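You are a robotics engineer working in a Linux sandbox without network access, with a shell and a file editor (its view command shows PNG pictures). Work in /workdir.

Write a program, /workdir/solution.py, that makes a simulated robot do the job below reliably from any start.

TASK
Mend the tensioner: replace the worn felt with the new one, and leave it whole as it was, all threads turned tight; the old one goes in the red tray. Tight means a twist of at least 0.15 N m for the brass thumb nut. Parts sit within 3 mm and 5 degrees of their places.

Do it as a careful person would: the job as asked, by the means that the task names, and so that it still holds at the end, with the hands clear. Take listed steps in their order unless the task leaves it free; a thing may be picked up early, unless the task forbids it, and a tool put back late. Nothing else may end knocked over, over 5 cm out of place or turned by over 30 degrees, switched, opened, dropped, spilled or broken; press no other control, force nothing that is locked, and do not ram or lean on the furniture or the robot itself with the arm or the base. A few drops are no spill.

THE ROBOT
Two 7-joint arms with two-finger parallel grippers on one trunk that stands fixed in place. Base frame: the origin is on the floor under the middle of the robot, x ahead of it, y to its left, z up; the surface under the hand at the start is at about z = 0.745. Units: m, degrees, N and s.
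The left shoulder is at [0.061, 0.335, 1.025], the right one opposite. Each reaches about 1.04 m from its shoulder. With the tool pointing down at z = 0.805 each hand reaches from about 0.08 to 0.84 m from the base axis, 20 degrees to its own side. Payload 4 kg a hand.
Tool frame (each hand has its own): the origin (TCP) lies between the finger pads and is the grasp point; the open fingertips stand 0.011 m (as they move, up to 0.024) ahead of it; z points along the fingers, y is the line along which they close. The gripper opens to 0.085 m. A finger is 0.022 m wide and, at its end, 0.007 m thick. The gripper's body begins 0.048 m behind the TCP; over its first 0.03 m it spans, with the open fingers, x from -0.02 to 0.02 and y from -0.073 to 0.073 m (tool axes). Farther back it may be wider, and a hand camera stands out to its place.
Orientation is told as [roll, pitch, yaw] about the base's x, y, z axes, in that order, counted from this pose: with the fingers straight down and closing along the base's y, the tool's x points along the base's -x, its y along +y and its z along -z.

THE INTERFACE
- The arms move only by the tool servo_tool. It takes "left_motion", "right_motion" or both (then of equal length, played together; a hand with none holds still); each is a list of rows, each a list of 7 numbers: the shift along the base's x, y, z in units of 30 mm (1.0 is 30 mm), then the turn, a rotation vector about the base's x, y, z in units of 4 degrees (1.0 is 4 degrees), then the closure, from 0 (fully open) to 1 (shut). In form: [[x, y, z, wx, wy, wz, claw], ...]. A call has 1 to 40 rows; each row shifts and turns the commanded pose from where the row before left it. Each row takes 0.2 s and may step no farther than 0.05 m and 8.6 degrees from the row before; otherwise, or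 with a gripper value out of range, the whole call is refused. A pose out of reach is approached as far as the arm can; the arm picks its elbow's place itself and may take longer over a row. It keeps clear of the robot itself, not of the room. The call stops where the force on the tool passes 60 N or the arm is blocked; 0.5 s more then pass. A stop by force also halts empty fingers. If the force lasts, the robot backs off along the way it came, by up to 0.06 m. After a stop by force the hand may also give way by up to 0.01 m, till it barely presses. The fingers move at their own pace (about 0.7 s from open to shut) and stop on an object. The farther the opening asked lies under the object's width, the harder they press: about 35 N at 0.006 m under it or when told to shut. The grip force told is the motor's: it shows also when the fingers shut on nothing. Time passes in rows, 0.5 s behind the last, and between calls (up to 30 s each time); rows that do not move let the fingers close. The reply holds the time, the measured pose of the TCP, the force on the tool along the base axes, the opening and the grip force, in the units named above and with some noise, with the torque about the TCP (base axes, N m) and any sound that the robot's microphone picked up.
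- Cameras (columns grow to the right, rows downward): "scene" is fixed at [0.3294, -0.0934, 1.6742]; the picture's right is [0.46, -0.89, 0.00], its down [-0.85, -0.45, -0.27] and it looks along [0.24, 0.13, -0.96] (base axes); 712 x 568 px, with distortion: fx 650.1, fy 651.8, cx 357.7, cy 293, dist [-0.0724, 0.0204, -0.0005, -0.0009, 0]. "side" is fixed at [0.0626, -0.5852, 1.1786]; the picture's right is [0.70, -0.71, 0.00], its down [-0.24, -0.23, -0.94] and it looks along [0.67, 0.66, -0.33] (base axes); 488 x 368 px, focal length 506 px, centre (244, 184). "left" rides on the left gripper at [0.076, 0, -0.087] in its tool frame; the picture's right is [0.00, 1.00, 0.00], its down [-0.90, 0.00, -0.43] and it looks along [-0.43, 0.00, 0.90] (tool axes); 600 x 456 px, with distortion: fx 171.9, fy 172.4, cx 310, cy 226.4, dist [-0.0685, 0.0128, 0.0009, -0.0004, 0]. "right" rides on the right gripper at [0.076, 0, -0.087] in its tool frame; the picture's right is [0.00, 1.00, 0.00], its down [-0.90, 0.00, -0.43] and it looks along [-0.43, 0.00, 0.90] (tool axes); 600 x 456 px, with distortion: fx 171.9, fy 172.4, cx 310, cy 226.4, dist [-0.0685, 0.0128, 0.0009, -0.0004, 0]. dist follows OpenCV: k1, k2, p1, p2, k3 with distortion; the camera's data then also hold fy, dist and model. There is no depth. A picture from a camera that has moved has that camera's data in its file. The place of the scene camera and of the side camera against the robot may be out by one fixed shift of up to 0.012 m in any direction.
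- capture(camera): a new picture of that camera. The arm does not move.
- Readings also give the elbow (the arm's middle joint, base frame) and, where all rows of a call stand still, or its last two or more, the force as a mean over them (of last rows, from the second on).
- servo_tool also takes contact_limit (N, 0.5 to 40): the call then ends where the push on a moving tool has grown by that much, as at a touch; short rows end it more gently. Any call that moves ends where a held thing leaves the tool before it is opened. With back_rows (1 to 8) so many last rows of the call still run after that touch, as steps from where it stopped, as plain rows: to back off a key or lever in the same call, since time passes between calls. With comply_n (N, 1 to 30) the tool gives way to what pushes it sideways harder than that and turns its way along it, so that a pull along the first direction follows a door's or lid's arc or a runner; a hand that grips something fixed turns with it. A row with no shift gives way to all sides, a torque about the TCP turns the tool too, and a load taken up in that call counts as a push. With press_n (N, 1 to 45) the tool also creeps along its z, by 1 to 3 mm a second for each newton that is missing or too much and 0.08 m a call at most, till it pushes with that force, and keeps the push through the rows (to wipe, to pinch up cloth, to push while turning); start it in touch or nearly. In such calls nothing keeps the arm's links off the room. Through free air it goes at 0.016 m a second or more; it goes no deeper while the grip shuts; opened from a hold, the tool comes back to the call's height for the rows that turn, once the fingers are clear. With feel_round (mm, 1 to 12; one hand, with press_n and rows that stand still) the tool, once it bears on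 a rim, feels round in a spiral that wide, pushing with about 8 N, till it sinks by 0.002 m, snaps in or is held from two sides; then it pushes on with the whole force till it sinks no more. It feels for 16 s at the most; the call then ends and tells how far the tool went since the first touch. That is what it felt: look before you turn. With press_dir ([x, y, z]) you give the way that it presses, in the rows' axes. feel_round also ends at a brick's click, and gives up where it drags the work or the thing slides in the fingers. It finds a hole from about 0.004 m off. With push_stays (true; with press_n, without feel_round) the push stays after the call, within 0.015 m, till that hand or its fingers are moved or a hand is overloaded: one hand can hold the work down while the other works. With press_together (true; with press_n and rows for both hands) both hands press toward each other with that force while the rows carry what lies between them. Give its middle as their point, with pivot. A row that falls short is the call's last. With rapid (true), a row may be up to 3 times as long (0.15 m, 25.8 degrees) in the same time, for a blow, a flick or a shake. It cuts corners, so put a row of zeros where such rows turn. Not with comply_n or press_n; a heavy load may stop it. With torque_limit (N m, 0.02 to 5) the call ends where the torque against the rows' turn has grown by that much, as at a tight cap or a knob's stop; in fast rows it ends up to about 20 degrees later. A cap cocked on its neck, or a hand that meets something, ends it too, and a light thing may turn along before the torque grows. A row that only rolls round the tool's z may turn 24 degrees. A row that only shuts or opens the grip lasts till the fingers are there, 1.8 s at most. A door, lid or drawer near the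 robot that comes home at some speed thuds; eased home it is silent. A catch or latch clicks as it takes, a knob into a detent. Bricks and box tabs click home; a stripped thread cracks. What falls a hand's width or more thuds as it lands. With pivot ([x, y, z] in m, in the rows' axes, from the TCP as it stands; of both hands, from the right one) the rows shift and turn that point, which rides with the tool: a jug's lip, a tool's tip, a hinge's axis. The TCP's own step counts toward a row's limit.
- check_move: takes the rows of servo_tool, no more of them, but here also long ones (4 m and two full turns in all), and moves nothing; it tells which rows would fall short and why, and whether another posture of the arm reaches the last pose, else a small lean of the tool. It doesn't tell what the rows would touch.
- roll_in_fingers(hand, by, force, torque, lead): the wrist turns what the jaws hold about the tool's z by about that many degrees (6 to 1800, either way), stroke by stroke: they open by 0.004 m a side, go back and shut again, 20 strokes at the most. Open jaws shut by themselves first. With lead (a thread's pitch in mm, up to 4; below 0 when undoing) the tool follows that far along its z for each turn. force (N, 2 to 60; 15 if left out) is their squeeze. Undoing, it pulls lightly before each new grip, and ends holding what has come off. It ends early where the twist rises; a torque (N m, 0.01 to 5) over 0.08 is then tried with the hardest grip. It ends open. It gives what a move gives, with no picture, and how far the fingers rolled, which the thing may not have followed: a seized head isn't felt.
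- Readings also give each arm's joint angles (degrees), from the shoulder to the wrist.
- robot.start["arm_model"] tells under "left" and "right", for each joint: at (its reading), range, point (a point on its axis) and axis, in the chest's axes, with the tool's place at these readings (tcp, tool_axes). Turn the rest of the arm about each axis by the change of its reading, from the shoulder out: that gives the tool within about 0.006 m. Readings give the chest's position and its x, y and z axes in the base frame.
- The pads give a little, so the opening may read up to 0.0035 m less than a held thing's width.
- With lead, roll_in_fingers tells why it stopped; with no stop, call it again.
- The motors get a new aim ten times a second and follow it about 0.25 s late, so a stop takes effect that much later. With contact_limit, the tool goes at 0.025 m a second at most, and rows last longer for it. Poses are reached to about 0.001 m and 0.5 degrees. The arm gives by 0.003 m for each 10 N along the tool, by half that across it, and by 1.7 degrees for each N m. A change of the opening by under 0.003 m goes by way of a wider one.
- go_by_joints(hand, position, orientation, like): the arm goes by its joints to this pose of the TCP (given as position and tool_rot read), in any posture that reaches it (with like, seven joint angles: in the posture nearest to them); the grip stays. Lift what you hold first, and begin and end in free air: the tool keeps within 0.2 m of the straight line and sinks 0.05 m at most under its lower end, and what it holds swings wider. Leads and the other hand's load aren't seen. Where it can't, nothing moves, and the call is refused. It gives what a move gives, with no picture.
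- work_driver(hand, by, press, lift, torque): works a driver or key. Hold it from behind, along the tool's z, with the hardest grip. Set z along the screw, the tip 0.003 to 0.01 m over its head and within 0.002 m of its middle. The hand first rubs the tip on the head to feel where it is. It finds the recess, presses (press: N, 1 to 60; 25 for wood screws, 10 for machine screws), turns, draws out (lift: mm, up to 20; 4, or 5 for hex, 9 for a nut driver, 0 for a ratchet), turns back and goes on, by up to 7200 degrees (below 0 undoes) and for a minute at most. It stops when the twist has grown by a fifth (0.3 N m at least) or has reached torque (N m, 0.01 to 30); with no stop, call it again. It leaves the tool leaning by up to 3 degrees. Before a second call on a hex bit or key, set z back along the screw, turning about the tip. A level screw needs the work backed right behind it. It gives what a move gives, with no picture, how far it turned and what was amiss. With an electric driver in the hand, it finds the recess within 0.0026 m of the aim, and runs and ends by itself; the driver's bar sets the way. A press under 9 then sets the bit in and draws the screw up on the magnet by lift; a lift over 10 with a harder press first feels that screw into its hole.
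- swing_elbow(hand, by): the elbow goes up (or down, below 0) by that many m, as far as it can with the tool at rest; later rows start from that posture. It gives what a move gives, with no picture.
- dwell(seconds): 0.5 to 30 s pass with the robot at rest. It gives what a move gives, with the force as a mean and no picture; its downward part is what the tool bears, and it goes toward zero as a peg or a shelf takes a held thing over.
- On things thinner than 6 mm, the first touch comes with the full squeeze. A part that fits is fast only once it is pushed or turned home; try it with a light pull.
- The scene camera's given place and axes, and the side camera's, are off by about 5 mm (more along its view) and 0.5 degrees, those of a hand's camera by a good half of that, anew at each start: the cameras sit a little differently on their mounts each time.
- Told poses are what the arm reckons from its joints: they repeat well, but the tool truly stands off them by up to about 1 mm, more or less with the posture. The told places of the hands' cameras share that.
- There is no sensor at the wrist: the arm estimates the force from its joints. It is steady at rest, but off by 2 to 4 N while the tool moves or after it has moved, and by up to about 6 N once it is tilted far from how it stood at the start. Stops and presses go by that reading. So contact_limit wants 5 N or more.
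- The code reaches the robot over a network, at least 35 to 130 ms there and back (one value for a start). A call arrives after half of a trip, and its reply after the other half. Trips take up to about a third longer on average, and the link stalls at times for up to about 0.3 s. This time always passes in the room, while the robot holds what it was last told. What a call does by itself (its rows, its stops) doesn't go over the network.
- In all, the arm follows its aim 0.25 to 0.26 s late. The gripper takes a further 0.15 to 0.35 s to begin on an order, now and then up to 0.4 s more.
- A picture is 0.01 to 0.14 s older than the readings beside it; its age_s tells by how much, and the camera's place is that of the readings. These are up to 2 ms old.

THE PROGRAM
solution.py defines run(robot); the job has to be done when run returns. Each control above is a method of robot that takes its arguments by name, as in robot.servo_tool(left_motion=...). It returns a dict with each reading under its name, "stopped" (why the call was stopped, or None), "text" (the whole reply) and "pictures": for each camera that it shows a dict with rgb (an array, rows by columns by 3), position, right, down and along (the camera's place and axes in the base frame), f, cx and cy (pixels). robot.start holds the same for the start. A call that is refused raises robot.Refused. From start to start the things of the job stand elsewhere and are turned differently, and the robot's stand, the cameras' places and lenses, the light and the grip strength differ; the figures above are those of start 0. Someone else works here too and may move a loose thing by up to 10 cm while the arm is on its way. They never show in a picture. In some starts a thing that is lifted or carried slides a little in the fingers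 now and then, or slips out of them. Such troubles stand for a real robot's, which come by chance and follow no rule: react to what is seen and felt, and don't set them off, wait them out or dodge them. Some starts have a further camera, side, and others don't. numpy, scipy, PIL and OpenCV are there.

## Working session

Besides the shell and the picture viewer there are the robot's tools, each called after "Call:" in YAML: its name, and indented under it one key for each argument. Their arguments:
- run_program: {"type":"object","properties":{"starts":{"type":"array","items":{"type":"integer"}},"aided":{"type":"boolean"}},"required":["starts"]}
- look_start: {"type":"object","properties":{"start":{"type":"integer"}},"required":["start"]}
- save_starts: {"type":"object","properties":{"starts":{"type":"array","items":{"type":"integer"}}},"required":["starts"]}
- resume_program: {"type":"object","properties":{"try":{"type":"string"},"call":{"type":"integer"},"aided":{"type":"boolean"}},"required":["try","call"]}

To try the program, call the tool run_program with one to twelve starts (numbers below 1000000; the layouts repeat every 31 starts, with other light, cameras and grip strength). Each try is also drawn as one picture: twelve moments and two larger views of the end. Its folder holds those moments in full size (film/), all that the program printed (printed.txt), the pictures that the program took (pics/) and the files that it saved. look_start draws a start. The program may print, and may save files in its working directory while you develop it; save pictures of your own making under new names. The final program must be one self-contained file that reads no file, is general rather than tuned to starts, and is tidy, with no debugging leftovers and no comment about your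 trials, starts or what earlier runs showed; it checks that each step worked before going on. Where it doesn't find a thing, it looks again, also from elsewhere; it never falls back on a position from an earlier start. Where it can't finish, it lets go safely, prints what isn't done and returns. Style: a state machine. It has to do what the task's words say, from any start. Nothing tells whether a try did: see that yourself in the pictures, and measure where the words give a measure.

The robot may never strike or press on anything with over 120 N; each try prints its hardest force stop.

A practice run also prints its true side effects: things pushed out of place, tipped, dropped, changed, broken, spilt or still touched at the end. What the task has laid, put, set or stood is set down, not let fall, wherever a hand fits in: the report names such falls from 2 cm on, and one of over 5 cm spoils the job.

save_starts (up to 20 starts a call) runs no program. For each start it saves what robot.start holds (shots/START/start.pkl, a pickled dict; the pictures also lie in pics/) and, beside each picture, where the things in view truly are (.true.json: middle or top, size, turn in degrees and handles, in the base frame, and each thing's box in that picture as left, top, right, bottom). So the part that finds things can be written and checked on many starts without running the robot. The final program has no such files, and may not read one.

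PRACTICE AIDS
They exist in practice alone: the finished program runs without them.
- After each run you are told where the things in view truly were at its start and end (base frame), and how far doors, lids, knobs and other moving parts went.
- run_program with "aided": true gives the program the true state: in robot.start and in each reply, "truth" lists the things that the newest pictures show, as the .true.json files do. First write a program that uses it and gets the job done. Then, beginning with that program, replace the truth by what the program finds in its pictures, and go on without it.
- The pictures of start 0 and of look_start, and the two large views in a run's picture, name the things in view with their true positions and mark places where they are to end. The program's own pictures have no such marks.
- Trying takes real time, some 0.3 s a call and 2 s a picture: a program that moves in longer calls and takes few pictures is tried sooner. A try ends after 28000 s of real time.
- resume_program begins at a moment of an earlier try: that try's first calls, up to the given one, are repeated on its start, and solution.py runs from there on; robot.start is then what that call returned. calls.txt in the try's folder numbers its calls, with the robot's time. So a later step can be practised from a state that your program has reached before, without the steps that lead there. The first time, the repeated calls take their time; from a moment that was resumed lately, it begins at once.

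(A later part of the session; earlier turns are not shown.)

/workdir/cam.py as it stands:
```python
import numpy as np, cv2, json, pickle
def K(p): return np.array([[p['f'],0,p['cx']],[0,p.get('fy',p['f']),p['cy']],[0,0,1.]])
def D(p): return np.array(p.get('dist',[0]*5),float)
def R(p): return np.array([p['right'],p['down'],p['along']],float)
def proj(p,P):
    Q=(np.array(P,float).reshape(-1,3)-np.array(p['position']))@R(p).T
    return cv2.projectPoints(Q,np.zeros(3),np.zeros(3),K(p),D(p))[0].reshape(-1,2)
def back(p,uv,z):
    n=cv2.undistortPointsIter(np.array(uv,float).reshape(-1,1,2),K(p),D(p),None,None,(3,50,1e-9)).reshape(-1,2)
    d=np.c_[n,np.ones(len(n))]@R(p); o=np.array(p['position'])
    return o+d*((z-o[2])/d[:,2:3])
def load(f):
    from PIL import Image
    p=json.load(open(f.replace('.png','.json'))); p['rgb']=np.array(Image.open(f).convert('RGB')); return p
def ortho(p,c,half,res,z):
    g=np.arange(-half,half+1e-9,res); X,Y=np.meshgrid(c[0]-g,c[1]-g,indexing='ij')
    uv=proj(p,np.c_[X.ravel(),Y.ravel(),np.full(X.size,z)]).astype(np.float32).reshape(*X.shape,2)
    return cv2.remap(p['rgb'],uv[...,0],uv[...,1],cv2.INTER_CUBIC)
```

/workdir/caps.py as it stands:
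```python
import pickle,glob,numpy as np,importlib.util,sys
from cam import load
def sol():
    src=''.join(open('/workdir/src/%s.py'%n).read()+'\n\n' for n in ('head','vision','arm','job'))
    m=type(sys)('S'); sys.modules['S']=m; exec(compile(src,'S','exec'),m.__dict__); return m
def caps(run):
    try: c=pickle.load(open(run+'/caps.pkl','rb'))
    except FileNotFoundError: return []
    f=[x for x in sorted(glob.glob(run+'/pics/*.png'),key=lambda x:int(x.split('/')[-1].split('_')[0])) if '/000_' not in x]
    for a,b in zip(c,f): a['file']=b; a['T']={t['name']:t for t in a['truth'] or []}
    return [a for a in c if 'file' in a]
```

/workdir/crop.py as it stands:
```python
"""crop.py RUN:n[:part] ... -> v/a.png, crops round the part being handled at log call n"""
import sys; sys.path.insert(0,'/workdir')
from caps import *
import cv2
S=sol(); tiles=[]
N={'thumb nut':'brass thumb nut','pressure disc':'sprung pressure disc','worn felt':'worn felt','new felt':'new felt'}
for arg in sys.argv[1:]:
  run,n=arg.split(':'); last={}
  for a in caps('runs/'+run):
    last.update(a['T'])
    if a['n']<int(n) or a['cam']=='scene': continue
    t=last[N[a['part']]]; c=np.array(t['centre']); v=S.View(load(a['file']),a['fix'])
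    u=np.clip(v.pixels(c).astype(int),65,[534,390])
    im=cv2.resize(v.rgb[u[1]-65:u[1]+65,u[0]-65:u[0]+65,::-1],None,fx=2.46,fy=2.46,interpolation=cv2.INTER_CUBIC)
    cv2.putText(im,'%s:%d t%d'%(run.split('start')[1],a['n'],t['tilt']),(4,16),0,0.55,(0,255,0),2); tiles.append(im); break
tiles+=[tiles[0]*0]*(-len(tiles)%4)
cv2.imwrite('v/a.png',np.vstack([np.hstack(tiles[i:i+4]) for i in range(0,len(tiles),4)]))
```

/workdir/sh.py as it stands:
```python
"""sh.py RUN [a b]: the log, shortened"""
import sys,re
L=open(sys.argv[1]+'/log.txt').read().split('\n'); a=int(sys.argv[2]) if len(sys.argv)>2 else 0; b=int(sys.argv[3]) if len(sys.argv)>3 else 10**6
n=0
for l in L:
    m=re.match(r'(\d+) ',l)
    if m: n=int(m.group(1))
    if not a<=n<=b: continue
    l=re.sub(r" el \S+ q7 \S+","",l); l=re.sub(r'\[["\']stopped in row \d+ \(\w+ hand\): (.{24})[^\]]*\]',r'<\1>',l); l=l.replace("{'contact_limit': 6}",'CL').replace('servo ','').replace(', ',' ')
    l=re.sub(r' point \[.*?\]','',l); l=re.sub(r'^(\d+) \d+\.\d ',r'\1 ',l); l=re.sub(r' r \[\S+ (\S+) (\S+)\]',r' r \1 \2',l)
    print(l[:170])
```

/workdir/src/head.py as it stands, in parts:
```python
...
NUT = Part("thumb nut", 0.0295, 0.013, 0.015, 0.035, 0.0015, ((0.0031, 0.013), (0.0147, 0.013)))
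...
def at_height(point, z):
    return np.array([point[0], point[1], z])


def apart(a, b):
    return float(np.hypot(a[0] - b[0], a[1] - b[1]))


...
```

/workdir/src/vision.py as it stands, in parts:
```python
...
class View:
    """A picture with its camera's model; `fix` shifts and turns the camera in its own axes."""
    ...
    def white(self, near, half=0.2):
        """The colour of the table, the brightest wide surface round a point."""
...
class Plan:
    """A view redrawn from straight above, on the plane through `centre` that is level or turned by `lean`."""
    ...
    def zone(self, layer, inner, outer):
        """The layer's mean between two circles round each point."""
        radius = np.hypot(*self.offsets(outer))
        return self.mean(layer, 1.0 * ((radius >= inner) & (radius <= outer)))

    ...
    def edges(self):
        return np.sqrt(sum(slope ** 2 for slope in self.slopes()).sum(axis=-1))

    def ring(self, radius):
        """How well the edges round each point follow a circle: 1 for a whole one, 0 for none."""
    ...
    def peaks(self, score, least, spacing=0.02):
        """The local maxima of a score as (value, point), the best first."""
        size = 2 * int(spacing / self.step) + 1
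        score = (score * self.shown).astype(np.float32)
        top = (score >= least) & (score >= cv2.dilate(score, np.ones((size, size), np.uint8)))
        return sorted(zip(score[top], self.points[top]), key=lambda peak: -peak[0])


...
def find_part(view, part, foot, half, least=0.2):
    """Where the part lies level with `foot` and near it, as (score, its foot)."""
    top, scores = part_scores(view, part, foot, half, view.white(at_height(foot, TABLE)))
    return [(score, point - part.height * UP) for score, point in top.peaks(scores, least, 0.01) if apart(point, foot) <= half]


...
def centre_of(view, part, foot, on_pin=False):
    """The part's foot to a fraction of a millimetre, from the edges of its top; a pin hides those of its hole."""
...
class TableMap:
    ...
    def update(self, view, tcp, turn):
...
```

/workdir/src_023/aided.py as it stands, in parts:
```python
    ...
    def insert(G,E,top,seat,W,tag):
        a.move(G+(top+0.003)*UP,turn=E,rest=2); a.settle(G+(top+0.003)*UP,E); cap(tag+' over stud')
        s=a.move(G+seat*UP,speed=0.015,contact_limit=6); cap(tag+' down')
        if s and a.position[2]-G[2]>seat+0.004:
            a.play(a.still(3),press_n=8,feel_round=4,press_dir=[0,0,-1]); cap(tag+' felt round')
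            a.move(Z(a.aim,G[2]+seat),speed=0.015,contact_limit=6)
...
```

Call:
run_program:
  starts: [157,167,169,180,181,161,183,133,134,135,137,139]
  aided: true

```text
start 157: the program ran to its end; ended at 482 s after 274 calls; force stops 0; side effects: none; picture: runs/029_start157/film.png
truly, at the start (base frame, m): new felt middle [0.686, 0.207, 0.766], turned -63.0 degrees; sprung pressure disc middle [0.72, 0.06, 0.772], turned -90.0 degrees; brass thumb nut middle [0.72, 0.06, 0.786], turned -90.0 degrees; worn felt middle [0.72, 0.06, 0.762], turned -90.0 degrees; scrap dish top [0.63, 0.055, 0.749], turned -94.0 degrees; felt holder middle [0.686, 0.207, 0.759], turned -63.0 degrees; red tray middle [0.63, 0.055, 0.755], turned -94.0 degrees; coil turns tester middle [0.665, -0.393, 0.802], turned 0.0 degrees
truly, at the end (base frame, m): new felt middle [0.704, 0.077, 0.767], turned -131.0 degrees; sprung pressure disc middle [0.632, -0.111, 0.753], turned -100.0 degrees; brass thumb nut middle [0.61, 0.172, 0.751], turned 34.0 degrees; worn felt middle [0.642, 0.06, 0.752], turned -98.0 degrees; scrap dish top [0.63, 0.055, 0.749], turned -94.0 degrees; red tray middle [0.63, 0.055, 0.755], turned -94.0 degrees; coil turns tester middle [0.665, -0.393, 0.802], turned 0.0 degrees; tester power slider middle [0.615, -0.47, 0.783], slid to 0.0 (shut 0.0, open 0.018); felt holder middle [0.686, 0.207, 0.759], turned -63.0 degrees; blue test button middle [0.689, -0.47, 0.776], slid to -0.0 (shut 0.0, open 0.003)
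truly, parts that move: tester power slider slides from 0 (shut) to 18 (open) mm: 0 at the start, 0 to 0 on the way, 0 at the end; blue test button slides from 0 (shut) to 3 (open) mm: -0 at the start, -0 to -0 on the way, -0 at the end
the worn felt slipped out; trying again
the new felt slipped out; trying again
the new felt is not in the fingers; trying again
the new felt is not in the fingers; trying again
the new felt is not in the fingers; trying again
the new felt is not in the fingers; trying again
Stopped: the new felt is not to be found. Not done: fit the new felt; fit the pressure disc; put the thumb nut on; turn the thumb nut tight.
left 4 setbacks 6

start 167: the program ran to its end; ended at 469 s after 265 calls; force stops 0; side effects: none; picture: runs/029_start167/film.png
truly, at the start (base frame, m): new felt middle [0.583, 0.422, 0.766], turned -99.0 degrees; sprung pressure disc middle [0.67, 0.16, 0.772], turned -90.0 degrees; brass thumb nut middle [0.67, 0.16, 0.786], turned -90.0 degrees; worn felt middle [0.67, 0.16, 0.762], turned -90.0 degrees; scrap dish top [0.571, 0.222, 0.749], turned -91.0 degrees; felt holder middle [0.583, 0.422, 0.759], turned -99.0 degrees; red tray middle [0.571, 0.222, 0.755], turned -91.0 degrees
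truly, at the end (base frame, m): new felt middle [0.671, 0.16, 0.762], turned -124.0 degrees; sprung pressure disc middle [0.67, 0.16, 0.772], turned -78.0 degrees; brass thumb nut middle [0.67, 0.16, 0.786], turned 89.0 degrees; worn felt middle [0.57, 0.228, 0.752], turned -81.0 degrees; scrap dish top [0.566, 0.229, 0.749], turned -90.0 degrees; red tray middle [0.566, 0.229, 0.755], turned -90.0 degrees; tensioner leaflet middle [0.862, 0.132, 0.878], turned -78.0 degrees; felt holder middle [0.583, 0.422, 0.759], turned -99.0 degrees; tester power slider middle [0.565, -0.37, 0.783], slid to 0.0 (shut 0.0, open 0.018); coil turns tester middle [0.615, -0.293, 0.802], turned 0.0 degrees; blue test button middle [0.639, -0.37, 0.776], slid to -0.0 (shut 0.0, open 0.003)
truly, parts that move: tester power slider slides from 0 (shut) to 18 (open) mm: 0 at the start, 0 to 0 on the way, 0 at the end; blue test button slides from 0 (shut) to 3 (open) mm: -0 at the start, -0 to -0 on the way, -0 at the end
the pressure disc slipped out; trying again
the thumb nut slipped out; trying again
left 0 setbacks 2

start 169: the program ran to its end; ended at 280 s after 165 calls; force stops 0; side effects: none; picture: runs/029_start169/film.png
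truly, at the start (base frame, m): new felt middle [0.605, 0.216, 0.766], turned -81.0 degrees; sprung pressure disc middle [0.72, 0.06, 0.772], turned -90.0 degrees; brass thumb nut middle [0.72, 0.06, 0.786], turned -90.0 degrees; worn felt middle [0.72, 0.06, 0.762], turned -90.0 degrees; scrap dish top [0.622, 0.045, 0.749], turned -128.0 degrees; red tray middle [0.622, 0.045, 0.755], turned -128.0 degrees; felt holder middle [0.605, 0.216, 0.759], turned -81.0 degrees; coil turns tester middle [0.665, -0.393, 0.802], turned 0.0 degrees
truly, at the end (base frame, m): new felt middle [0.605, 0.216, 0.766], turned -81.0 degrees; sprung pressure disc middle [0.648, 0.131, 0.752], turned -91.0 degrees; brass thumb nut middle [0.717, 0.244, 0.751], turned 84.0 degrees; worn felt middle [0.72, 0.06, 0.762], turned -90.0 degrees; scrap dish top [0.622, 0.045, 0.749], turned -128.0 degrees; red tray middle [0.622, 0.045, 0.755], turned -128.0 degrees; felt holder middle [0.605, 0.216, 0.759], turned -81.0 degrees; tensioner leaflet middle [0.883, 0.089, 0.878], turned -85.0 degrees; tester power slider middle [0.615, -0.47, 0.783], slid to 0.0 (shut 0.0, open 0.018); coil turns tester middle [0.665, -0.393, 0.802], turned 0.0 degrees
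truly, parts that move: tester power slider slides from 0 (shut) to 18 (open) mm: 0 at the start, 0 to 0 on the way, 0 at the end
the thumb nut slipped out; trying again
the pressure disc slipped out; trying again
the pressure disc is not in the fingers; trying again
Stopped: the pressure disc is not to be found. Not done: take the pressure disc off; put the worn felt in the tray; fit the new felt; fit the pressure disc; put the thumb nut on; turn the thumb nut tight.
left 6 setbacks 3

start 180: the program ran to its end; ended at 572 s after 299 calls; force stops 0; side effects: none; picture: runs/029_start180/film.png
truly, at the start (base frame, m): new felt middle [0.74, 0.27, 0.766], turned -112.0 degrees; sprung pressure disc middle [0.72, 0.06, 0.772], turned -90.0 degrees; brass thumb nut middle [0.72, 0.06, 0.786], turned -90.0 degrees; worn felt middle [0.72, 0.06, 0.762], turned -90.0 degrees; scrap dish top [0.623, 0.047, 0.749], turned 107.0 degrees; coil turns tester middle [0.665, -0.393, 0.802], turned 0.0 degrees; red tray middle [0.623, 0.047, 0.755], turned 107.0 degrees
truly, at the end (base frame, m): new felt middle [0.72, 0.06, 0.762], turned -129.0 degrees; sprung pressure disc middle [0.72, 0.06, 0.772], turned 29.0 degrees; brass thumb nut middle [0.72, 0.06, 0.786], turned -78.0 degrees; worn felt middle [0.641, 0.052, 0.752], turned -99.0 degrees; scrap dish top [0.623, 0.047, 0.749], turned 107.0 degrees; red tray middle [0.623, 0.047, 0.755], turned 107.0 degrees; felt holder middle [0.74, 0.27, 0.759], turned -112.0 degrees; tensioner leaflet middle [0.951, 0.143, 0.878], turned -94.0 degrees; tester power slider middle [0.615, -0.47, 0.783], slid to 0.0 (shut 0.0, open 0.018); coil turns tester middle [0.665, -0.393, 0.802], turned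 0.0 degrees
truly, parts that move: tester power slider slides from 0 (shut) to 18 (open) mm: 0 at the start, 0 to 0 on the way, 0 at the end
the thumb nut slipped out; trying again
the thumb nut slipped out; trying again
the thumb nut slipped out; trying again
the pressure disc slipped out; trying again
the worn felt slipped out; trying again
left 0 setbacks 5

start 181: the program ran to its end; ended at 399 s after 260 calls; force stops 0; side effects: none; picture: runs/029_start181/film.png
truly, at the start (base frame, m): new felt middle [0.577, 0.249, 0.766], turned -65.0 degrees; sprung pressure disc middle [0.67, 0.01, 0.772], turned -90.0 degrees; brass thumb nut middle [0.67, 0.01, 0.786], turned -90.0 degrees; worn felt middle [0.67, 0.01, 0.762], turned -90.0 degrees; scrap dish top [0.571, 0.111, 0.749], turned 41.0 degrees; coil turns tester middle [0.615, -0.442, 0.802], turned 0.0 degrees; felt holder middle [0.577, 0.249, 0.759], turned -65.0 degrees; tester power slider middle [0.565, -0.52, 0.783], slid to 0.0 (shut 0.0, open 0.018); blue test button middle [0.639, -0.52, 0.776], slid to -0.0 (shut 0.0, open 0.003); red tray middle [0.571, 0.111, 0.755], turned 41.0 degrees
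truly, at the end (base frame, m): new felt middle [0.669, 0.01, 0.762], turned 11.0 degrees; sprung pressure disc middle [0.67, 0.011, 0.772], turned -89.0 degrees; brass thumb nut middle [0.67, 0.01, 0.786], turned -105.0 degrees; worn felt middle [0.574, 0.111, 0.752], turned -99.0 degrees; scrap dish top [0.576, 0.106, 0.749], turned 41.0 degrees; red tray middle [0.576, 0.106, 0.755], turned 41.0 degrees; tensioner leaflet middle [0.849, 0.03, 0.878], turned -98.0 degrees; felt holder middle [0.577, 0.249, 0.759], turned -65.0 degrees; tester power slider middle [0.565, -0.52, 0.783], slid to 0.0 (shut 0.0, open 0.018); coil turns tester middle [0.615, -0.442, 0.802], turned 0.0 degrees; blue test button middle [0.639, -0.52, 0.776], slid to -0.0 (shut 0.0, open 0.003)
truly, parts that move: tester power slider slides from 0 (shut) to 18 (open) mm: 0 at the start, 0 to 0 on the way, 0 at the end; blue test button slides from 0 (shut) to 3 (open) mm: -0 at the start, -0 to -0 on the way, -0 at the end
the thumb nut slipped out; trying again
the thumb nut slipped out; trying again
the thumb nut slipped out; trying again
the thumb nut slipped out; trying again
the pressure disc slipped out; trying again
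the new felt slipped out; trying again
Stopped: the thumb nut is not between the fingers. Not done: turn the thumb nut tight.
left 1 setbacks 6

start 161: the program ran to its end; ended at 518 s after 295 calls; force stops 0; side effects: none; picture: runs/029_start161/film.png
truly, at the start (base frame, m): new felt middle [0.784, -0.015, 0.766], turned -103.0 degrees; sprung pressure disc middle [0.693, -0.254, 0.772], turned -135.0 degrees; brass thumb nut middle [0.693, -0.254, 0.786], turned -135.0 degrees; worn felt middle [0.693, -0.254, 0.762], turned -135.0 degrees; scrap dish top [0.706, -0.106, 0.749], turned 120.0 degrees; coil turns tester middle [0.334, -0.536, 0.802], turned -45.0 degrees; red tray middle [0.706, -0.106, 0.755], turned 120.0 degrees; felt holder middle [0.784, -0.015, 0.759], turned -103.0 degrees; tester power slider middle [0.244, -0.555, 0.783], slid to 0.0 (shut 0.0, open 0.018)
truly, at the end (base frame, m): new felt middle [0.692, -0.254, 0.762], turned 27.0 degrees; sprung pressure disc middle [0.693, -0.255, 0.772], turned -127.0 degrees; brass thumb nut middle [0.693, -0.254, 0.786], turned -150.0 degrees; worn felt middle [0.702, -0.129, 0.752], turned -102.0 degrees; scrap dish top [0.706, -0.106, 0.749], turned 120.0 degrees; red tray middle [0.706, -0.106, 0.755], turned 120.0 degrees; tensioner leaflet middle [0.872, -0.323, 0.878], turned -134.0 degrees; felt holder middle [0.784, -0.017, 0.759], turned -103.0 degrees; coil turns tester middle [0.334, -0.536, 0.802], turned -45.0 degrees
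truly, parts that move: tester power slider slides from 0 (shut) to 18 (open) mm: 0 at the start, 0 to 0 on the way, 0 at the end
the worn felt slipped out; trying again
the worn felt slipped out; trying again
the new felt slipped out; trying again
the pressure disc is not in the fingers; trying again
the thumb nut slipped out; trying again
left 0 setbacks 5

start 183: the program ran to its end; ended at 569 s after 324 calls; force stops 0; side effects: none; picture: runs/029_start183/film.png
truly, at the start (base frame, m): new felt middle [0.826, -0.034, 0.766], turned -124.0 degrees; sprung pressure disc middle [0.693, -0.254, 0.772], turned -135.0 degrees; brass thumb nut middle [0.693, -0.254, 0.786], turned -135.0 degrees; worn felt middle [0.693, -0.254, 0.762], turned -135.0 degrees; scrap dish top [0.72, -0.117, 0.749], turned -7.0 degrees; coil turns tester middle [0.334, -0.536, 0.802], turned -45.0 degrees; red tray middle [0.72, -0.117, 0.755], turned -7.0 degrees; tensioner leaflet middle [0.83, -0.383, 0.878], turned -144.0 degrees; tester power slider middle [0.244, -0.555, 0.783], slid to 0.0 (shut 0.0, open 0.018); felt holder middle [0.826, -0.034, 0.759], turned -124.0 degrees
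truly, at the end (base frame, m): new felt middle [0.693, -0.254, 0.762], turned -138.0 degrees; sprung pressure disc middle [0.693, -0.255, 0.772], turned -41.0 degrees; brass thumb nut middle [0.693, -0.254, 0.786], turned -151.0 degrees; worn felt middle [0.717, -0.116, 0.752], turned 1.0 degrees; scrap dish top [0.72, -0.117, 0.749], turned -7.0 degrees; red tray middle [0.72, -0.117, 0.755], turned -7.0 degrees; tensioner leaflet middle [0.83, -0.383, 0.878], turned -144.0 degrees; felt holder middle [0.826, -0.034, 0.759], turned -124.0 degrees
truly, parts that move: tester power slider slides from 0 (shut) to 18 (open) mm: 0 at the start, 0 to 0 on the way, 0 at the end
the pressure disc slipped out; trying again
the pressure disc slipped out; trying again
the pressure disc slipped out; trying again
the worn felt slipped out; trying again
the worn felt is not in the fingers; trying again
the pressure disc slipped out; trying again
left 0 setbacks 6

start 133: the program ran to its end; ended at 448 s after 228 calls; force stops 0; side effects: none; picture: runs/029_start133/film.png
truly, at the start (base frame, m): new felt middle [0.658, 0.296, 0.766], turned -99.0 degrees; sprung pressure disc middle [0.72, 0.11, 0.772], turned -90.0 degrees; brass thumb nut middle [0.72, 0.11, 0.786], turned -90.0 degrees; worn felt middle [0.72, 0.11, 0.762], turned -90.0 degrees; scrap dish top [0.67, -0.12, 0.749], turned -90.0 degrees; felt holder middle [0.658, 0.296, 0.759], turned -99.0 degrees; red tray middle [0.67, -0.12, 0.755], turned -90.0 degrees; coil turns tester middle [0.665, -0.343, 0.802], turned 0.0 degrees
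truly, at the end (base frame, m): new felt middle [0.721, 0.11, 0.762], turned -114.0 degrees; sprung pressure disc middle [0.72, 0.11, 0.772], turned -89.0 degrees; brass thumb nut middle [0.72, 0.11, 0.786], turned -116.0 degrees; worn felt middle [0.668, -0.117, 0.752], turned -106.0 degrees; scrap dish top [0.669, -0.121, 0.749], turned -90.0 degrees; felt holder middle [0.658, 0.296, 0.759], turned -99.0 degrees; red tray middle [0.669, -0.121, 0.755], turned -90.0 degrees; tensioner leaflet middle [0.931, 0.069, 0.878], turned -95.0 degrees; tester power slider middle [0.615, -0.42, 0.783], slid to 0.0 (shut 0.0, open 0.018); coil turns tester middle [0.665, -0.343, 0.802], turned 0.0 degrees
truly, parts that move: tester power slider slides from 0 (shut) to 18 (open) mm: 0 at the start, 0 to 0 on the way, 0 at the end; blue test button slides from 0 (shut) to 3 (open) mm: -0 at the start, -0 to -0 on the way, -0 at the end
left 0 setbacks 0

start 134: the program ran to its end; ended at 636 s after 349 calls; force stops 0; side effects: none; picture: runs/029_start134/film.png
truly, at the start (base frame, m): new felt middle [0.571, 0.222, 0.766], turned -85.0 degrees; sprung pressure disc middle [0.67, 0.01, 0.772], turned -90.0 degrees; brass thumb nut middle [0.67, 0.01, 0.786], turned -90.0 degrees; worn felt middle [0.67, 0.01, 0.762], turned -90.0 degrees; scrap dish top [0.62, -0.22, 0.749], turned -90.0 degrees; coil turns tester middle [0.615, -0.442, 0.802], turned 0.0 degrees; tester power slider middle [0.565, -0.52, 0.783], slid to 0.0 (shut 0.0, open 0.018); red tray middle [0.62, -0.22, 0.755], turned -90.0 degrees; blue test button middle [0.639, -0.52, 0.776], slid to -0.0 (shut 0.0, open 0.003); felt holder middle [0.571, 0.222, 0.759],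 turned -85.0 degrees
truly, at the end (base frame, m): new felt middle [0.67, 0.011, 0.762], turned 52.0 degrees; sprung pressure disc middle [0.67, 0.01, 0.772], turned -91.0 degrees; brass thumb nut middle [0.67, 0.01, 0.786], turned -165.0 degrees; worn felt middle [0.617, -0.209, 0.752], turned -23.0 degrees; scrap dish top [0.619, -0.221, 0.749], turned -89.0 degrees; felt holder middle [0.571, 0.222, 0.759], turned -85.0 degrees; tensioner leaflet middle [0.846, 0.053, 0.878], turned -96.0 degrees; red tray middle [0.619, -0.221, 0.755], turned -89.0 degrees; tester power slider middle [0.565, -0.52, 0.783], slid to 0.0 (shut 0.0, open 0.018); coil turns tester middle [0.615, -0.442, 0.802], turned 0.0 degrees; blue test button middle [0.639, -0.52, 0.776], slid to -0.0 (shut 0.0, open 0.003)
truly, parts that move: tester power slider slides from 0 (shut) to 18 (open) mm: 0 at the start, 0 to 0 on the way, 0 at the end; blue test button slides from 0 (shut) to 3 (open) mm: -0 at the start, -0 to -0 on the way, -0 at the end
the thumb nut slipped out; trying again
the thumb nut slipped out; trying again
the thumb nut lies upside down; trying again
the worn felt slipped out; trying again
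the new felt slipped out; trying again
the new felt slipped out; trying again
the thumb nut slipped out; trying again
left 0 setbacks 7

start 135: the program ran to its end; ended at 674 s after 345 calls; force stops 0; side effects: none; picture: runs/029_start135/film.png
truly, at the start (base frame, m): new felt middle [0.601, 0.413, 0.766], turned -68.0 degrees; sprung pressure disc middle [0.67, 0.16, 0.772], turned -90.0 degrees; brass thumb nut middle [0.67, 0.16, 0.786], turned -90.0 degrees; worn felt middle [0.67, 0.16, 0.762], turned -90.0 degrees; scrap dish top [0.62, -0.07, 0.749], turned -90.0 degrees; red tray middle [0.62, -0.07, 0.755], turned -90.0 degrees; coil turns tester middle [0.615, -0.293, 0.802], turned 0.0 degrees; felt holder middle [0.601, 0.413, 0.759], turned -68.0 degrees
truly, at the end (base frame, m): new felt middle [0.67, 0.161, 0.762], turned -92.0 degrees; sprung pressure disc middle [0.67, 0.16, 0.772], turned -79.0 degrees; brass thumb nut middle [0.67, 0.16, 0.786], turned -34.0 degrees; worn felt middle [0.616, -0.066, 0.752], turned -15.0 degrees; scrap dish top [0.619, -0.071, 0.749], turned -90.0 degrees; tensioner leaflet middle [0.853, 0.186, 0.878], turned -101.0 degrees; red tray middle [0.619, -0.071, 0.755], turned -90.0 degrees; felt holder middle [0.601, 0.413, 0.759], turned -68.0 degrees; tester power slider middle [0.565, -0.37, 0.783], slid to 0.0 (shut 0.0, open 0.018); coil turns tester middle [0.615, -0.293, 0.802], turned 0.0 degrees; blue test button middle [0.639, -0.37, 0.776], slid to -0.0 (shut 0.0, open 0.003)
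truly, parts that move: tester power slider slides from 0 (shut) to 18 (open) mm: 0 at the start, 0 to 0 on the way, 0 at the end; blue test button slides from 0 (shut) to 3 (open) mm: -0 at the start, -0 to -0 on the way, -0 at the end
the thumb nut slipped out; trying again
the thumb nut lies upside down; trying again
the thumb nut slipped out; trying again
the thumb nut lies upside down; trying again
the thumb nut slipped out; trying again
the pressure disc slipped out; trying again
the worn felt slipped out; trying again
the thumb nut lies upside down; trying again
left 0 setbacks 8

start 137: the program ran to its end; ended at 621 s after 321 calls; force stops 0; side effects: none; picture: runs/029_start137/film.png
truly, at the start (base frame, m): new felt middle [0.667, 0.282, 0.766], turned -124.0 degrees; sprung pressure disc middle [0.72, 0.06, 0.772], turned -90.0 degrees; brass thumb nut middle [0.72, 0.06, 0.786], turned -90.0 degrees; worn felt middle [0.72, 0.06, 0.762], turned -90.0 degrees; scrap dish top [0.67, -0.17, 0.749], turned -90.0 degrees; red tray middle [0.67, -0.17, 0.755], turned -90.0 degrees; felt holder middle [0.667, 0.282, 0.759], turned -124.0 degrees; coil turns tester middle [0.665, -0.393, 0.802], turned 0.0 degrees
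truly, at the end (base frame, m): new felt middle [0.72, 0.059, 0.762], turned 56.0 degrees; sprung pressure disc middle [0.72, 0.06, 0.772], turned -96.0 degrees; brass thumb nut middle [0.72, 0.06, 0.786], turned -1.0 degrees; worn felt middle [0.671, -0.164, 0.752], turned -108.0 degrees; scrap dish top [0.669, -0.17, 0.749], turned -90.0 degrees; felt holder middle [0.667, 0.282, 0.759], turned -124.0 degrees; red tray middle [0.669, -0.17, 0.755], turned -90.0 degrees; tensioner leaflet middle [0.913, 0.088, 0.878], turned -89.0 degrees; tester power slider middle [0.615, -0.47, 0.783], slid to 0.0 (shut 0.0, open 0.018); coil turns tester middle [0.665, -0.393, 0.802], turned 0.0 degrees
truly, parts that move: tester power slider slides from 0 (shut) to 18 (open) mm: 0 at the start, 0 to 0 on the way, 0 at the end
the pressure disc slipped out; trying again
the new felt slipped out; trying again
the new felt slipped out; trying again
the new felt slipped out; trying again
the new felt slipped out; trying again
the new felt slipped out; trying again
left 0 setbacks 6

start 139: the program ran to its end; ended at 598 s after 312 calls; force stops 0; side effects: none; picture: runs/029_start139/film.png
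truly, at the start (base frame, m): new felt middle [0.563, 0.117, 0.766], turned -115.0 degrees; sprung pressure disc middle [0.67, 0.01, 0.772], turned -90.0 degrees; brass thumb nut middle [0.67, 0.01, 0.786], turned -90.0 degrees; worn felt middle [0.67, 0.01, 0.762], turned -90.0 degrees; scrap dish top [0.62, -0.22, 0.749], turned -90.0 degrees; coil turns tester middle [0.615, -0.442, 0.802], turned 0.0 degrees; felt holder middle [0.563, 0.117, 0.759], turned -115.0 degrees; tester power slider middle [0.565, -0.52, 0.783], slid to 0.0 (shut 0.0, open 0.018); red tray middle [0.62, -0.22, 0.755], turned -90.0 degrees; blue test button middle [0.639, -0.52, 0.776], slid to -0.0 (shut 0.0, open 0.003); tensioner leaflet middle [0.852, -0.008, 0.878], turned -101.0 degrees
truly, at the end (base frame, m): new felt middle [0.67, 0.009, 0.762], turned -122.0 degrees; sprung pressure disc middle [0.669, 0.011, 0.772], turned -91.0 degrees; brass thumb nut middle [0.67, 0.01, 0.786], turned 50.0 degrees; worn felt middle [0.619, -0.195, 0.752], turned -109.0 degrees; scrap dish top [0.62, -0.22, 0.749], turned -90.0 degrees; felt holder middle [0.563, 0.117, 0.759], turned -115.0 degrees; tensioner leaflet middle [0.852, -0.008, 0.878], turned -101.0 degrees; red tray middle [0.62, -0.22, 0.755], turned -90.0 degrees; tester power slider middle [0.565, -0.52, 0.783], slid to 0.0 (shut 0.0, open 0.018); coil turns tester middle [0.615, -0.442, 0.802], turned 0.0 degrees; blue test button middle [0.639, -0.52, 0.776], slid to -0.0 (shut 0.0, open 0.003)
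truly, parts that move: tester power slider slides from 0 (shut) to 18 (open) mm: 0 at the start, 0 to 0 on the way, 0 at the end; blue test button slides from 0 (shut) to 3 (open) mm: -0 at the start, -0 to -0 on the way, -0 at the end
the thumb nut slipped out; trying again
the thumb nut lies upside down; trying again
the thumb nut slipped out; trying again
the thumb nut lies upside down; trying again
the thumb nut slipped out; trying again
the thumb nut slipped out; trying again
the worn felt slipped out; trying again
the thumb nut lies upside down; trying again
left 0 setbacks 8
```

```bash
cd /workdir && python3 sh.py runs/029_start181 228 262 | cut -c1-190
```

```text
228 2  p [0.6012 -0.0452 0.8363] r -0.1 -60.3 F [-0.9 -0.1 0.5] g 0.0328 0.0 
229 14 CL p [0.6002 -0.0457 0.7752] r 0.0 -60.3 F [-0.4 -1.8 1.5] g 0.0328 0.1 
230 1  p [0.6002 -0.0457 0.7754] r -0.1 -60.3 F [-0.3 -1.9 1.2] g 0.0204 39.7 
== take_hold pressure disc
231 CAP left
  -> held_centre [0.601 -0.0456 0.7451]
== fit pressure disc
232 6  p [0.601 -0.0449 0.8119] r -0.1 -60.3 F [-1.7 0.3 -2.1] g 0.0204 40.1  disc [0.601 -0.045 0.789] t0
  -> way_to [[0.6702 0.0103 0.7451]]
233 6  p [0.6694 0.01 0.829] r -0.1 -53.1 F [-0.8 -0.7 -1.2] g 0.0204 39.4  disc [0.669 0.01 0.806] t0
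234 CAP left
  -> held_centre [0.6696 0.0096 0.7987]
235 2  p [0.6706 0.0107 0.8289] r -0.1 -53.1 F [-1.7 -1.7 -1.2] g 0.0204 39.6  disc [0.67 0.011 0.806] t0
236 15 CL p [0.6702 0.0106 0.7953] r -0.1 -53.1 F [-1.4 -1.3 2.3] g 0.0204 39.6 <the force on the tool ch> disc [0.67 0.011 0.772] t0
237 4 CL p [0.6701 0.0106 0.7953] r -0.1 -53.1 F [-1.9 -0.7 1.6] g 0.0204 39.3 <the force on the tool ch>
238 1  p [0.6701 0.0106 0.7953] r -0.1 -53.1 F [-1.8 -0.9 0.9] g 0.032 0.0 
239 4  p [0.6708 0.0108 0.837] r -0.1 -53.1 F [-2.0 -1.3 -0.6] g 0.032 0.1 
PRINT done: fit the pressure disc
== find thumb nut
  -> free_pose [-65.9254 0.0]
240 7  p [0.5376 -0.077 0.8324] r -0.2 -65.9 F [-1.3 0.1 0.6] g 0.0432 0.0 
241 CAP left
  -> sightings [[0.537 -0.075 0.7451]]
== grip thumb nut
242 2  p [0.5373 -0.0761 0.8326] r -0.2 -65.9 F [-0.7 0.3 0.1] g 0.0432 0.0 
243 14 CL p [0.5374 -0.0761 0.7699] r -0.2 -65.9 F [-2.1 -0.2 0.9] g 0.0432 0.1 
244 1  p [0.5374 -0.0762 0.77] r -0.2 -65.9 F [-2.2 0.1 1.4] g 0.0296 39.3  nut [0.538 -0.076 0.752] t180 y-120
== take_hold thumb nut
245 CAP left
  -> held_centre [0.5381 -0.0767 0.7451]
== fit thumb nut
246 6  p [0.5375 -0.0764 0.8063] r -0.2 -65.9 F [-2.2 -1.8 -1.8] g 0.0296 39.9  nut [0.538 -0.077 0.788] t180 y-120
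  -> way_to [[0.6702 0.0103 0.7451]]
247 9  p [0.6693 0.0112 0.8222] r -0.2 -53.4 F [-0.8 -0.1 -0.6] g 0.0296 39.3  nut [0.67 0.011 0.804] t180 y-107
248 CAP left
  -> held_centre [0.67 0.0105 0.7973]
249 2  p [0.6697 0.0104 0.8221] r -0.2 -53.4 F [-1.6 -0.7 -1.2] g 0.0296 39.7  nut [0.67 0.01 0.804] t180 y-107
250 8 CL p [0.67 0.0106 0.8051] r -0.2 -53.4 F [-1.4 -0.4 3.3] g 0.0296 39.6  nut [0.67 0.01 0.786] t180 y-107
251 1  p [0.6695 0.011 0.8032] r -0.2 -53.4 F [-1.6 -1.0 0.3] g 0.0416 0.1 
252 3  p [0.6692 0.0106 0.8318] r -0.2 -53.4 F [-2.4 -0.2 -1.7] g 0.0416 0.0 
PRINT done: put the thumb nut on
== screw thumb nut
253 1  p [0.6692 0.0106 0.8316] r -0.2 -53.4 F [-2.2 0.2 -1.1] g 0.0548 0.8 
254 2  p [0.6707 0.0102 0.8312] r -0.2 -53.4 F [-2.3 -0.2 -0.8] g 0.0404 0.1 
255 6 CL p [0.6702 0.0105 0.811] r -0.2 -53.4 F [-2.1 0.0 1.3] g 0.0404 0.1 
256 3  p [0.6703 0.0106 0.8115] r -0.2 -53.4 F [-2.2 0.3 0.9] g 0.0404 0.0 
257 2  p [0.6702 0.0098 0.814] r -0.3 -53.4 F [-0.8 -1.3 4.8] g 0.0212 0.0  nut [0.67 0.01 0.786] t180 y-105
== let_go thumb nut
258 1  p [0.6697 0.0102 0.8105] r 0.2 -52.9 F [-1.6 -1.5 0.3] g 0.0332 0.1 
== withdraw thumb nut
259 3  p [0.6693 0.01 0.8325] r 0.1 -52.9 F [-1.7 -0.6 -1.5] g 0.0332 0.0 
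260 8  p [0.5694 0.0102 0.94] r 0.1 -52.9 F [-2.1 -0.6 -0.8] g 0.0332 0.0 
PRINT Stopped: the thumb nut is not between the fingers. Not done: turn the thumb nut tight.
```

```bash
cd /workdir && for r in 029_start157 029_start169; do echo "#### $r"; n=$(grep -B1 INJECTED runs/$r/log.txt | grep -o '^[0-9]*' | tail -1); python3 sh.py runs/$r $n $((n+75)) | grep "fit_lean\|==\|new \[\|disc \[\|CL\|PRINT\|sightings \[\[" | grep -v "^START" | cut -c1-150 | head -64; done
```

```text
#### 029_start157
134 3  p [0.7112 0.07 0.82] r 0.2 -47.2 F [0.0 -0.4 0.7] g 0.0396 0.0  new [0.704 0.077 0.767] t90
PRINT done INJECTED DROP
== slipped new felt
PRINT the new felt slipped out; trying again
== find new felt
  -> fit_lean 3 0.42 [0.7206 0.0586 0.7524] (320 10)
  -> sightings [[0.5972 -0.0596 0.7449]]
  -> fit_lean 3 0.43 [0.5991 -0.0596 0.7534] (0 20)
== grip new felt
174 12 CL p [0.5872 -0.0589 0.7748] r 20.7 178.4 F [-2.1 2.5 0.0] g 0.0464 0.1 
PRINT the new felt is not in the fingers; trying again
== find new felt
  -> fit_lean 3 0.42 [0.5991 -0.0596 0.754] (0 20)
== grip new felt
186 12 CL p [0.5868 -0.0596 0.7758] r 20.8 178.4 F [-0.7 1.6 0.0] g 0.0464 0.0 
PRINT the new felt is not in the fingers; trying again
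== find new felt
  -> fit_lean 3 0.42 [0.5989 -0.0584 0.754] (20 20)
== drag new felt
198 12 CL p [0.5871 -0.0614 0.7847] r 20.6 -166.7 F [-0.3 1.3 0.4] g 0.0 29.5 <the force on the tool ch> disc [0.598 -0.059 0.753] t0
199 3 CL p [0.5877 -0.0618 0.7845] r 20.6 -166.7 F [0.2 1.2 -0.7] g 0.0 29.9 <the force on the tool ch> disc [0.599 -0.06 0.752] t0
200 2  p [0.5879 -0.0619 0.7843] r 20.7 -166.7 F [-0.4 2.2 2.3] g 0.0 29.7  disc [0.6 -0.06 0.752] t0
201 8 {'contact_limit': 15} p [0.6022 -0.0877 0.7844] r 20.7 -166.7 F [-1.4 1.9 4.9] g 0.0 26.4  disc [0.615 -0.084 0.752] t0
202 4  p [0.6016 -0.0876 0.8284] r 20.6 -166.7 F [0.7 1.6 1.1] g 0.0 29.6  disc [0.614 -0.084 0.753] t0
== find new felt
  -> fit_lean 3 0.39 [0.6168 -0.0848 0.7547] (340 20)
== grip new felt
#### 029_start169
117 2  p [0.683 0.1327 0.8196] r 0.0 -42.9 F [0.0 -1.2 0.5] g 0.0256 0.0  disc [0.648 0.131 0.752] t180
PRINT done INJECTED DROP
== slipped pressure disc
PRINT the pressure disc slipped out; trying again
== grip pressure disc
122 10 CL p [0.7196 0.0607 0.7927] r 0.1 -47.6 F [0.4 -1.0 0.3] g 0.0328 0.1 
PRINT the pressure disc is not in the fingers; trying again
== find pressure disc
  -> fit_lean 3 0.31 [0.7176 0.0588 0.7531] (240 20)
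== let_go pressure disc
== withdraw pressure disc
PRINT Stopped: the pressure disc is not to be found. Not done: take the pressure disc off; put the worn felt in the tray; fit the new felt; fit the pr
```

```bash
cd /workdir && python3 crop.py 029_start181:241 029_start181:245 029_start181:248 029_start157:135 029_start157:139 029_start157:142 029_start169:118 029_start169:127 029_start169:135 029_start169:140 029_start169:145 029_start169:152; python3 - <<'EOF'
from caps import *
import glob
S=sol(); up=[];dn=[]
for r in sorted(glob.glob('runs/0[12]*')):
    last={}
    for a in caps(r):
        last.update(a['T'])
        if a['part']=='thumb nut' and a['state']=='take_hold' and a['cam']!='scene' and 'brass thumb nut' in a['T']:
            t=a['T']['brass thumb nut']; v=S.View(load(a['file']),a['fix'])
            if S.apart(t['centre'],a['point'])>0.008: continue
            f=S.find_part(v,S.NUT,a['point'],0.008,0.22)
            if not f: continue
            foot=S.centre_of(v,S.NUT,f[0][1])
            plan=S.Plan(v,foot+S.NUT.height*S.UP,0.012,0.0005,v.white(S.at_height(foot,S.TABLE)))
            s=max([0]+[s for s,p in plan.peaks(plan.ring(0.007),0.0,0.001) if S.apart(p,foot)<0.0015])
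            (dn if t['tilt']>90 else up).append((round(float(s),2),t['tilt'],a['file'][5:]))
print(len(up),sorted(up)[-6:]); print(len(dn),sorted(dn))
EOF
```

```text
57 [(0.0, 1, '029_start183/pics/284_right.png'), (0.1, 1, '023_start150/pics/139_left.png'), (0.13, 1, '019_start64/pics/195_left.png'), (0.22, 6, '020_start74/pics/121_left.png'), (0.23, 22, '023_start150/pics/126_left.png'), (0.24, 1, '019_start27/pics/185_left.png')]
21 [(0.0, 180, '029_start134/pics/125_left.png'), (0.0, 180, '029_start135/pics/160_left.png'), (0.0, 180, '029_start139/pics/152_left.png'), (0.0, 180, '029_start139/pics/165_left.png'), (0.0, 180, '029_start181/pics/138_left.png'), (0.0, 180, '029_start181/pics/151_left.png'), (0.0, 180, '029_start181/pics/164_left.png'), (0.0, 180, '029_start181/pics/283_left.png'), (0.07, 159, '025_start138/pics/174_left.png'), (0.55, 180, '029_start134/pics/138_left.png'), (0.58, 180, '029_start139/pics/139_left.png'), (0.61, 180, '029_start135/pics/120_left.png'), (0.63, 180, '029_start139/pics/126_left.png'), (0.66, 180, '023_start152/pics/119_right.png'), (0.67, 180, '029_start135/pics/134_left.png'), (0.68, 180, '023_start152/pics/132_right.png'), (0.7, 180, '029_start135/pics/261_left.png'), (0.72, 180, '023_start152/pics/158_right.png'), (0.76, 180, '018_start18/pics/123_left.png'), (0.76, 180, '029_start139/pics/238_left.png'), (0.83, 180, '023_start152/pics/187_right.png')]
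```

View /workdir/v/a.png

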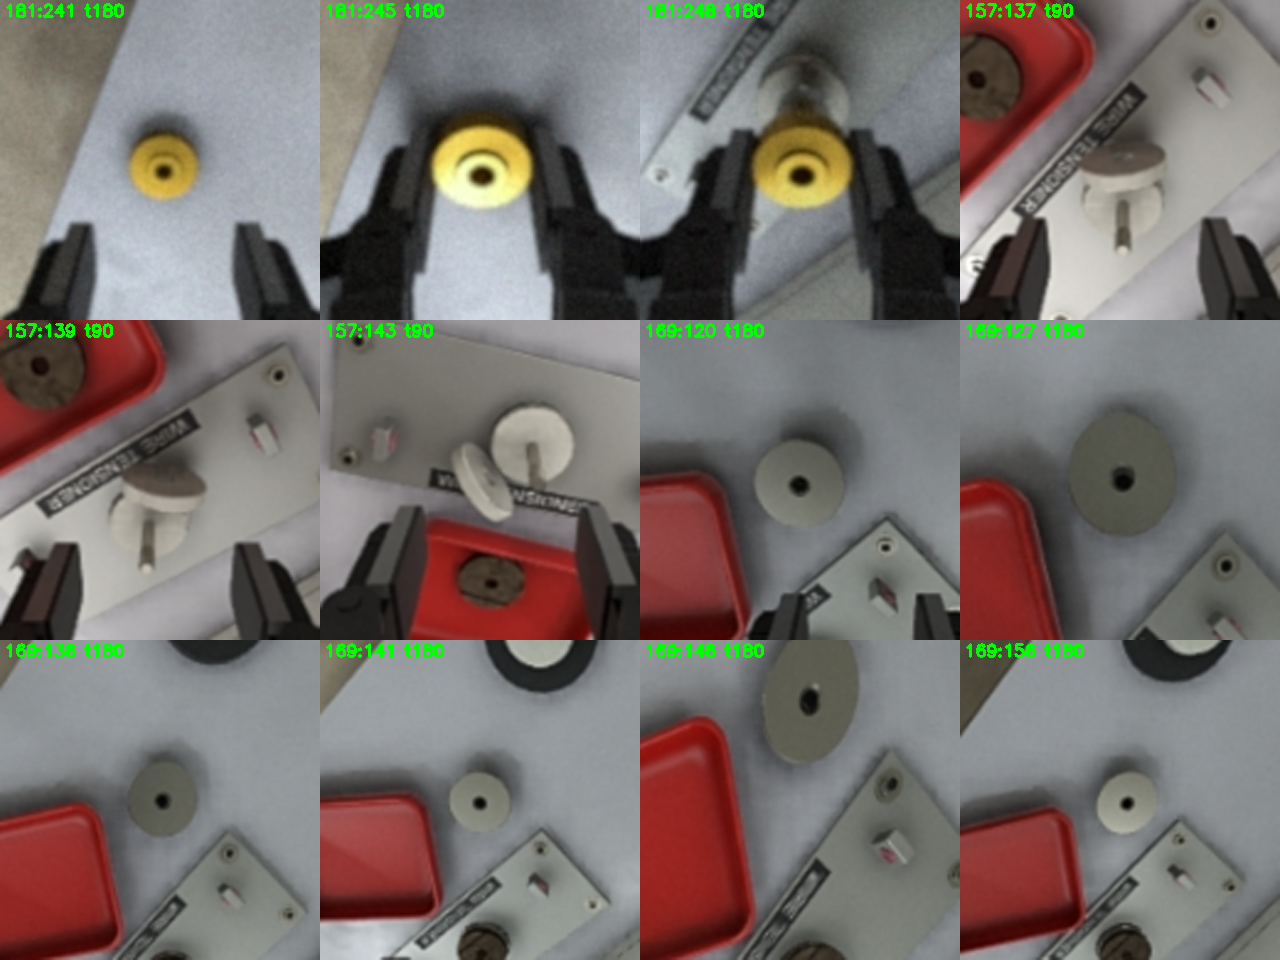

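```bash
cd /workdir && cat > v/t11.py <<'EOF'
import sys; sys.path.insert(0,'/workdir')
from caps import *
import glob
S=sol(); up=[];dn=[]
for r in sorted(glob.glob('runs/0[123]*')):
    for a in caps(r):
        if a['part']=='thumb nut' and a['state'] in('take_hold','find') and a['cam']!='scene' and 'brass thumb nut' in a['T']:
            t=a['T']['brass thumb nut']; v=S.View(load(a['file']),a['fix'])
            if S.apart(t['centre'],a['point'])>0.008 or S.apart(t['centre'],a['stud'])<0.01: continue
            level=S.at_height(a['point'],a['point'][2] if a['state']=='take_hold' else a['stud'][2])
            f=S.find_part(v,S.NUT,level,0.01,0.22)
            if not f: continue
            foot=S.centre_of(v,S.NUT,f[0][1])
            plan=S.Plan(v,foot+S.NUT.height*S.UP,0.014,0.0005,v.white(S.at_height(foot,S.TABLE)))
            s,p=max([(0,foot)]+[(s,p) for s,p in plan.peaks(plan.ring(0.007),0.0,0.001) if S.apart(p,foot)<0.006],key=lambda e:e[0])
            (dn if t['tilt']>90 else up).append((a['state'],round(float(s),2),t['tilt'],round(1000*S.apart(p,foot),1),round(1000*S.apart(foot,t['centre']),1),round(1000*S.apart(p,t['centre']),1),a['file'][5:]))
for st in ('take_hold','find'):
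  u=sorted(x for x in up if x[0]==st); d=sorted(x for x in dn if x[0]==st)
  print(st,'upright',len(u)); [print('  ',x[1:]) for x in u[-4:]]
  print(st,'down',len(d)); [print('  ',x[1:]) for x in d[:9]]
EOF
python3 v/t11.py
```

```text
take_hold upright 57
   (0.45, 1, 3.6, 1.3, 2.8, '019_start27/pics/185_left.png')
   (0.46, 1, 2.5, 1.0, 2.3, '029_start134/pics/175_left.png')
   (0.48, 1, 3.5, 0.4, 3.2, '023_start152/pics/326_right.png')
   (0.49, 1, 3.2, 0.5, 3.0, '019_start23/pics/211_left.png')
take_hold down 21
   (0.33, 159, 5.0, 5.6, 4.5, '025_start138/pics/174_left.png')
   (0.59, 180, 3.2, 0.5, 3.1, '029_start139/pics/139_left.png')
   (0.61, 180, 1.1, 1.5, 2.3, '029_start135/pics/120_left.png')
   (0.61, 180, 2.5, 1.0, 3.1, '029_start181/pics/151_left.png')
   (0.63, 180, 1.1, 0.6, 1.3, '029_start139/pics/126_left.png')
   (0.63, 180, 3.2, 0.0, 3.2, '029_start181/pics/164_left.png')
   (0.63, 180, 3.2, 0.6, 2.7, '029_start181/pics/138_left.png')
   (0.64, 180, 2.9, 1.1, 2.4, '029_start139/pics/152_left.png')
   (0.64, 180, 3.0, 0.5, 2.6, '029_start139/pics/165_left.png')
find upright 91
   (0.42, 0, 4.6, 0.2, 4.5, '015_start13/pics/174_left.png')
   (0.42, 0, 4.7, 0.5, 4.3, '019_start29/pics/179_left.png')
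   (0.44, 0, 4.1, 1.0, 5.1, '020_start90/pics/173_right.png')
   (0.5, 22, 4.5, 1.8, 6.1, '023_start150/pics/121_left.png')
find down 55
   (0.49, 159, 2.2, 2.3, 1.6, '025_start138/pics/168_left.png')
   (0.49, 180, 1.1, 1.5, 1.7, '023_start138/pics/155_left.png')
   (0.53, 180, 2.5, 1.4, 3.6, '023_start138/pics/148_left.png')
   (0.54, 180, 1.1, 2.7, 2.0, '029_start135/pics/116_left.png')
   (0.54, 180, 3.4, 2.1, 1.6, '025_start138/pics/127_left.png')
   (0.57, 180, 4.6, 1.0, 3.8, '029_start139/pics/121_left.png')
   (0.58, 180, 2.1, 1.6, 0.6, '029_start139/pics/134_left.png')
   (0.59, 180, 3.4, 0.7, 2.8, '029_start181/pics/160_left.png')
   (0.6, 180, 2.1, 0.5, 2.0, '029_start181/pics/279_left.png')
```

```bash
cd /workdir && cat > v/t11.py <<'EOF'
import sys; sys.path.insert(0,'/workdir')
from caps import *
import glob
S=sol(); R=[]
for r in sorted(glob.glob('runs/0[123]*')):
    for a in caps(r):
        if a['part']=='thumb nut' and a['state'] in('take_hold',) and a['cam']!='scene' and 'brass thumb nut' in a['T']:
            t=a['T']['brass thumb nut']; v=S.View(load(a['file']),a['fix'])
            if S.apart(t['centre'],a['point'])>0.008 or S.apart(t['centre'],a['stud'])<0.01 or 12<t['tilt']<168: continue
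            f=S.find_part(v,S.NUT,a['point'],0.008,0.22)
            if not f: continue
            foot=S.centre_of(v,S.NUT,f[0][1]); w=v.white(S.at_height(foot,S.TABLE))
            def ring(rad,z):
                p=S.Plan(v,foot+z*S.UP,0.02,0.0005,w); return p.ring(rad)[39:42,39:42].max()
            p=S.Plan(v,foot+0.013*S.UP,0.02,0.0005,w)
            F=dict(b13=ring(.007,.013),b9=ring(.007,.009),b8=ring(.007,.008),w13=ring(.0147,.013),w9=ring(.0147,.009),w8=ring(.0147,.008),e=p.zone(p.edges(),.0055,.0115)[40,40],e2=p.zone(p.edges(),.0055,.009)[40,40])
            F['b']=F['b13']+F['b9']; F['dw']=F['w9']-F['w13']; F['all']=F['b']+F['dw']
            R.append((t['tilt']>90,F))
for k in R[0][1]:
    print(k,*[np.percentile([F[k] for d,F in R if d==dd],[0,10,50,90,100]).round(3) for dd in (False,True)])
EOF
python3 v/t11.py
```

```text
b13 [-0.051  0.019  0.101  0.197  0.245] [0.482 0.522 0.601 0.726 0.828]
b9 [0.15  0.192 0.274 0.349 0.508] [0.335 0.578 0.658 0.721 0.742]
b8 [0.103 0.184 0.256 0.342 0.5  ] [0.331 0.533 0.633 0.691 0.713]
w13 [0.73  0.778 0.924 0.948 0.987] [0.545 0.614 0.732 0.822 0.901]
w9 [0.307 0.407 0.598 0.754 0.821] [0.675 0.772 0.91  0.927 0.956]
w8 [0.203 0.238 0.407 0.544 0.647] [0.642 0.7   0.804 0.902 0.933]
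e [0.047 0.051 0.06  0.08  0.135] [0.178 0.191 0.251 0.348 0.431]
e2 [0.035 0.043 0.053 0.069 0.126] [0.205 0.229 0.295 0.417 0.552]
b [0.099 0.24  0.388 0.541 0.676] [0.914 1.124 1.217 1.454 1.548]
dw [-0.583 -0.419 -0.3   -0.156 -0.092] [-0.061  0.028  0.154  0.208  0.269]
all [-0.301 -0.158  0.128  0.325  0.431] [1.045 1.162 1.353 1.623 1.817]
```

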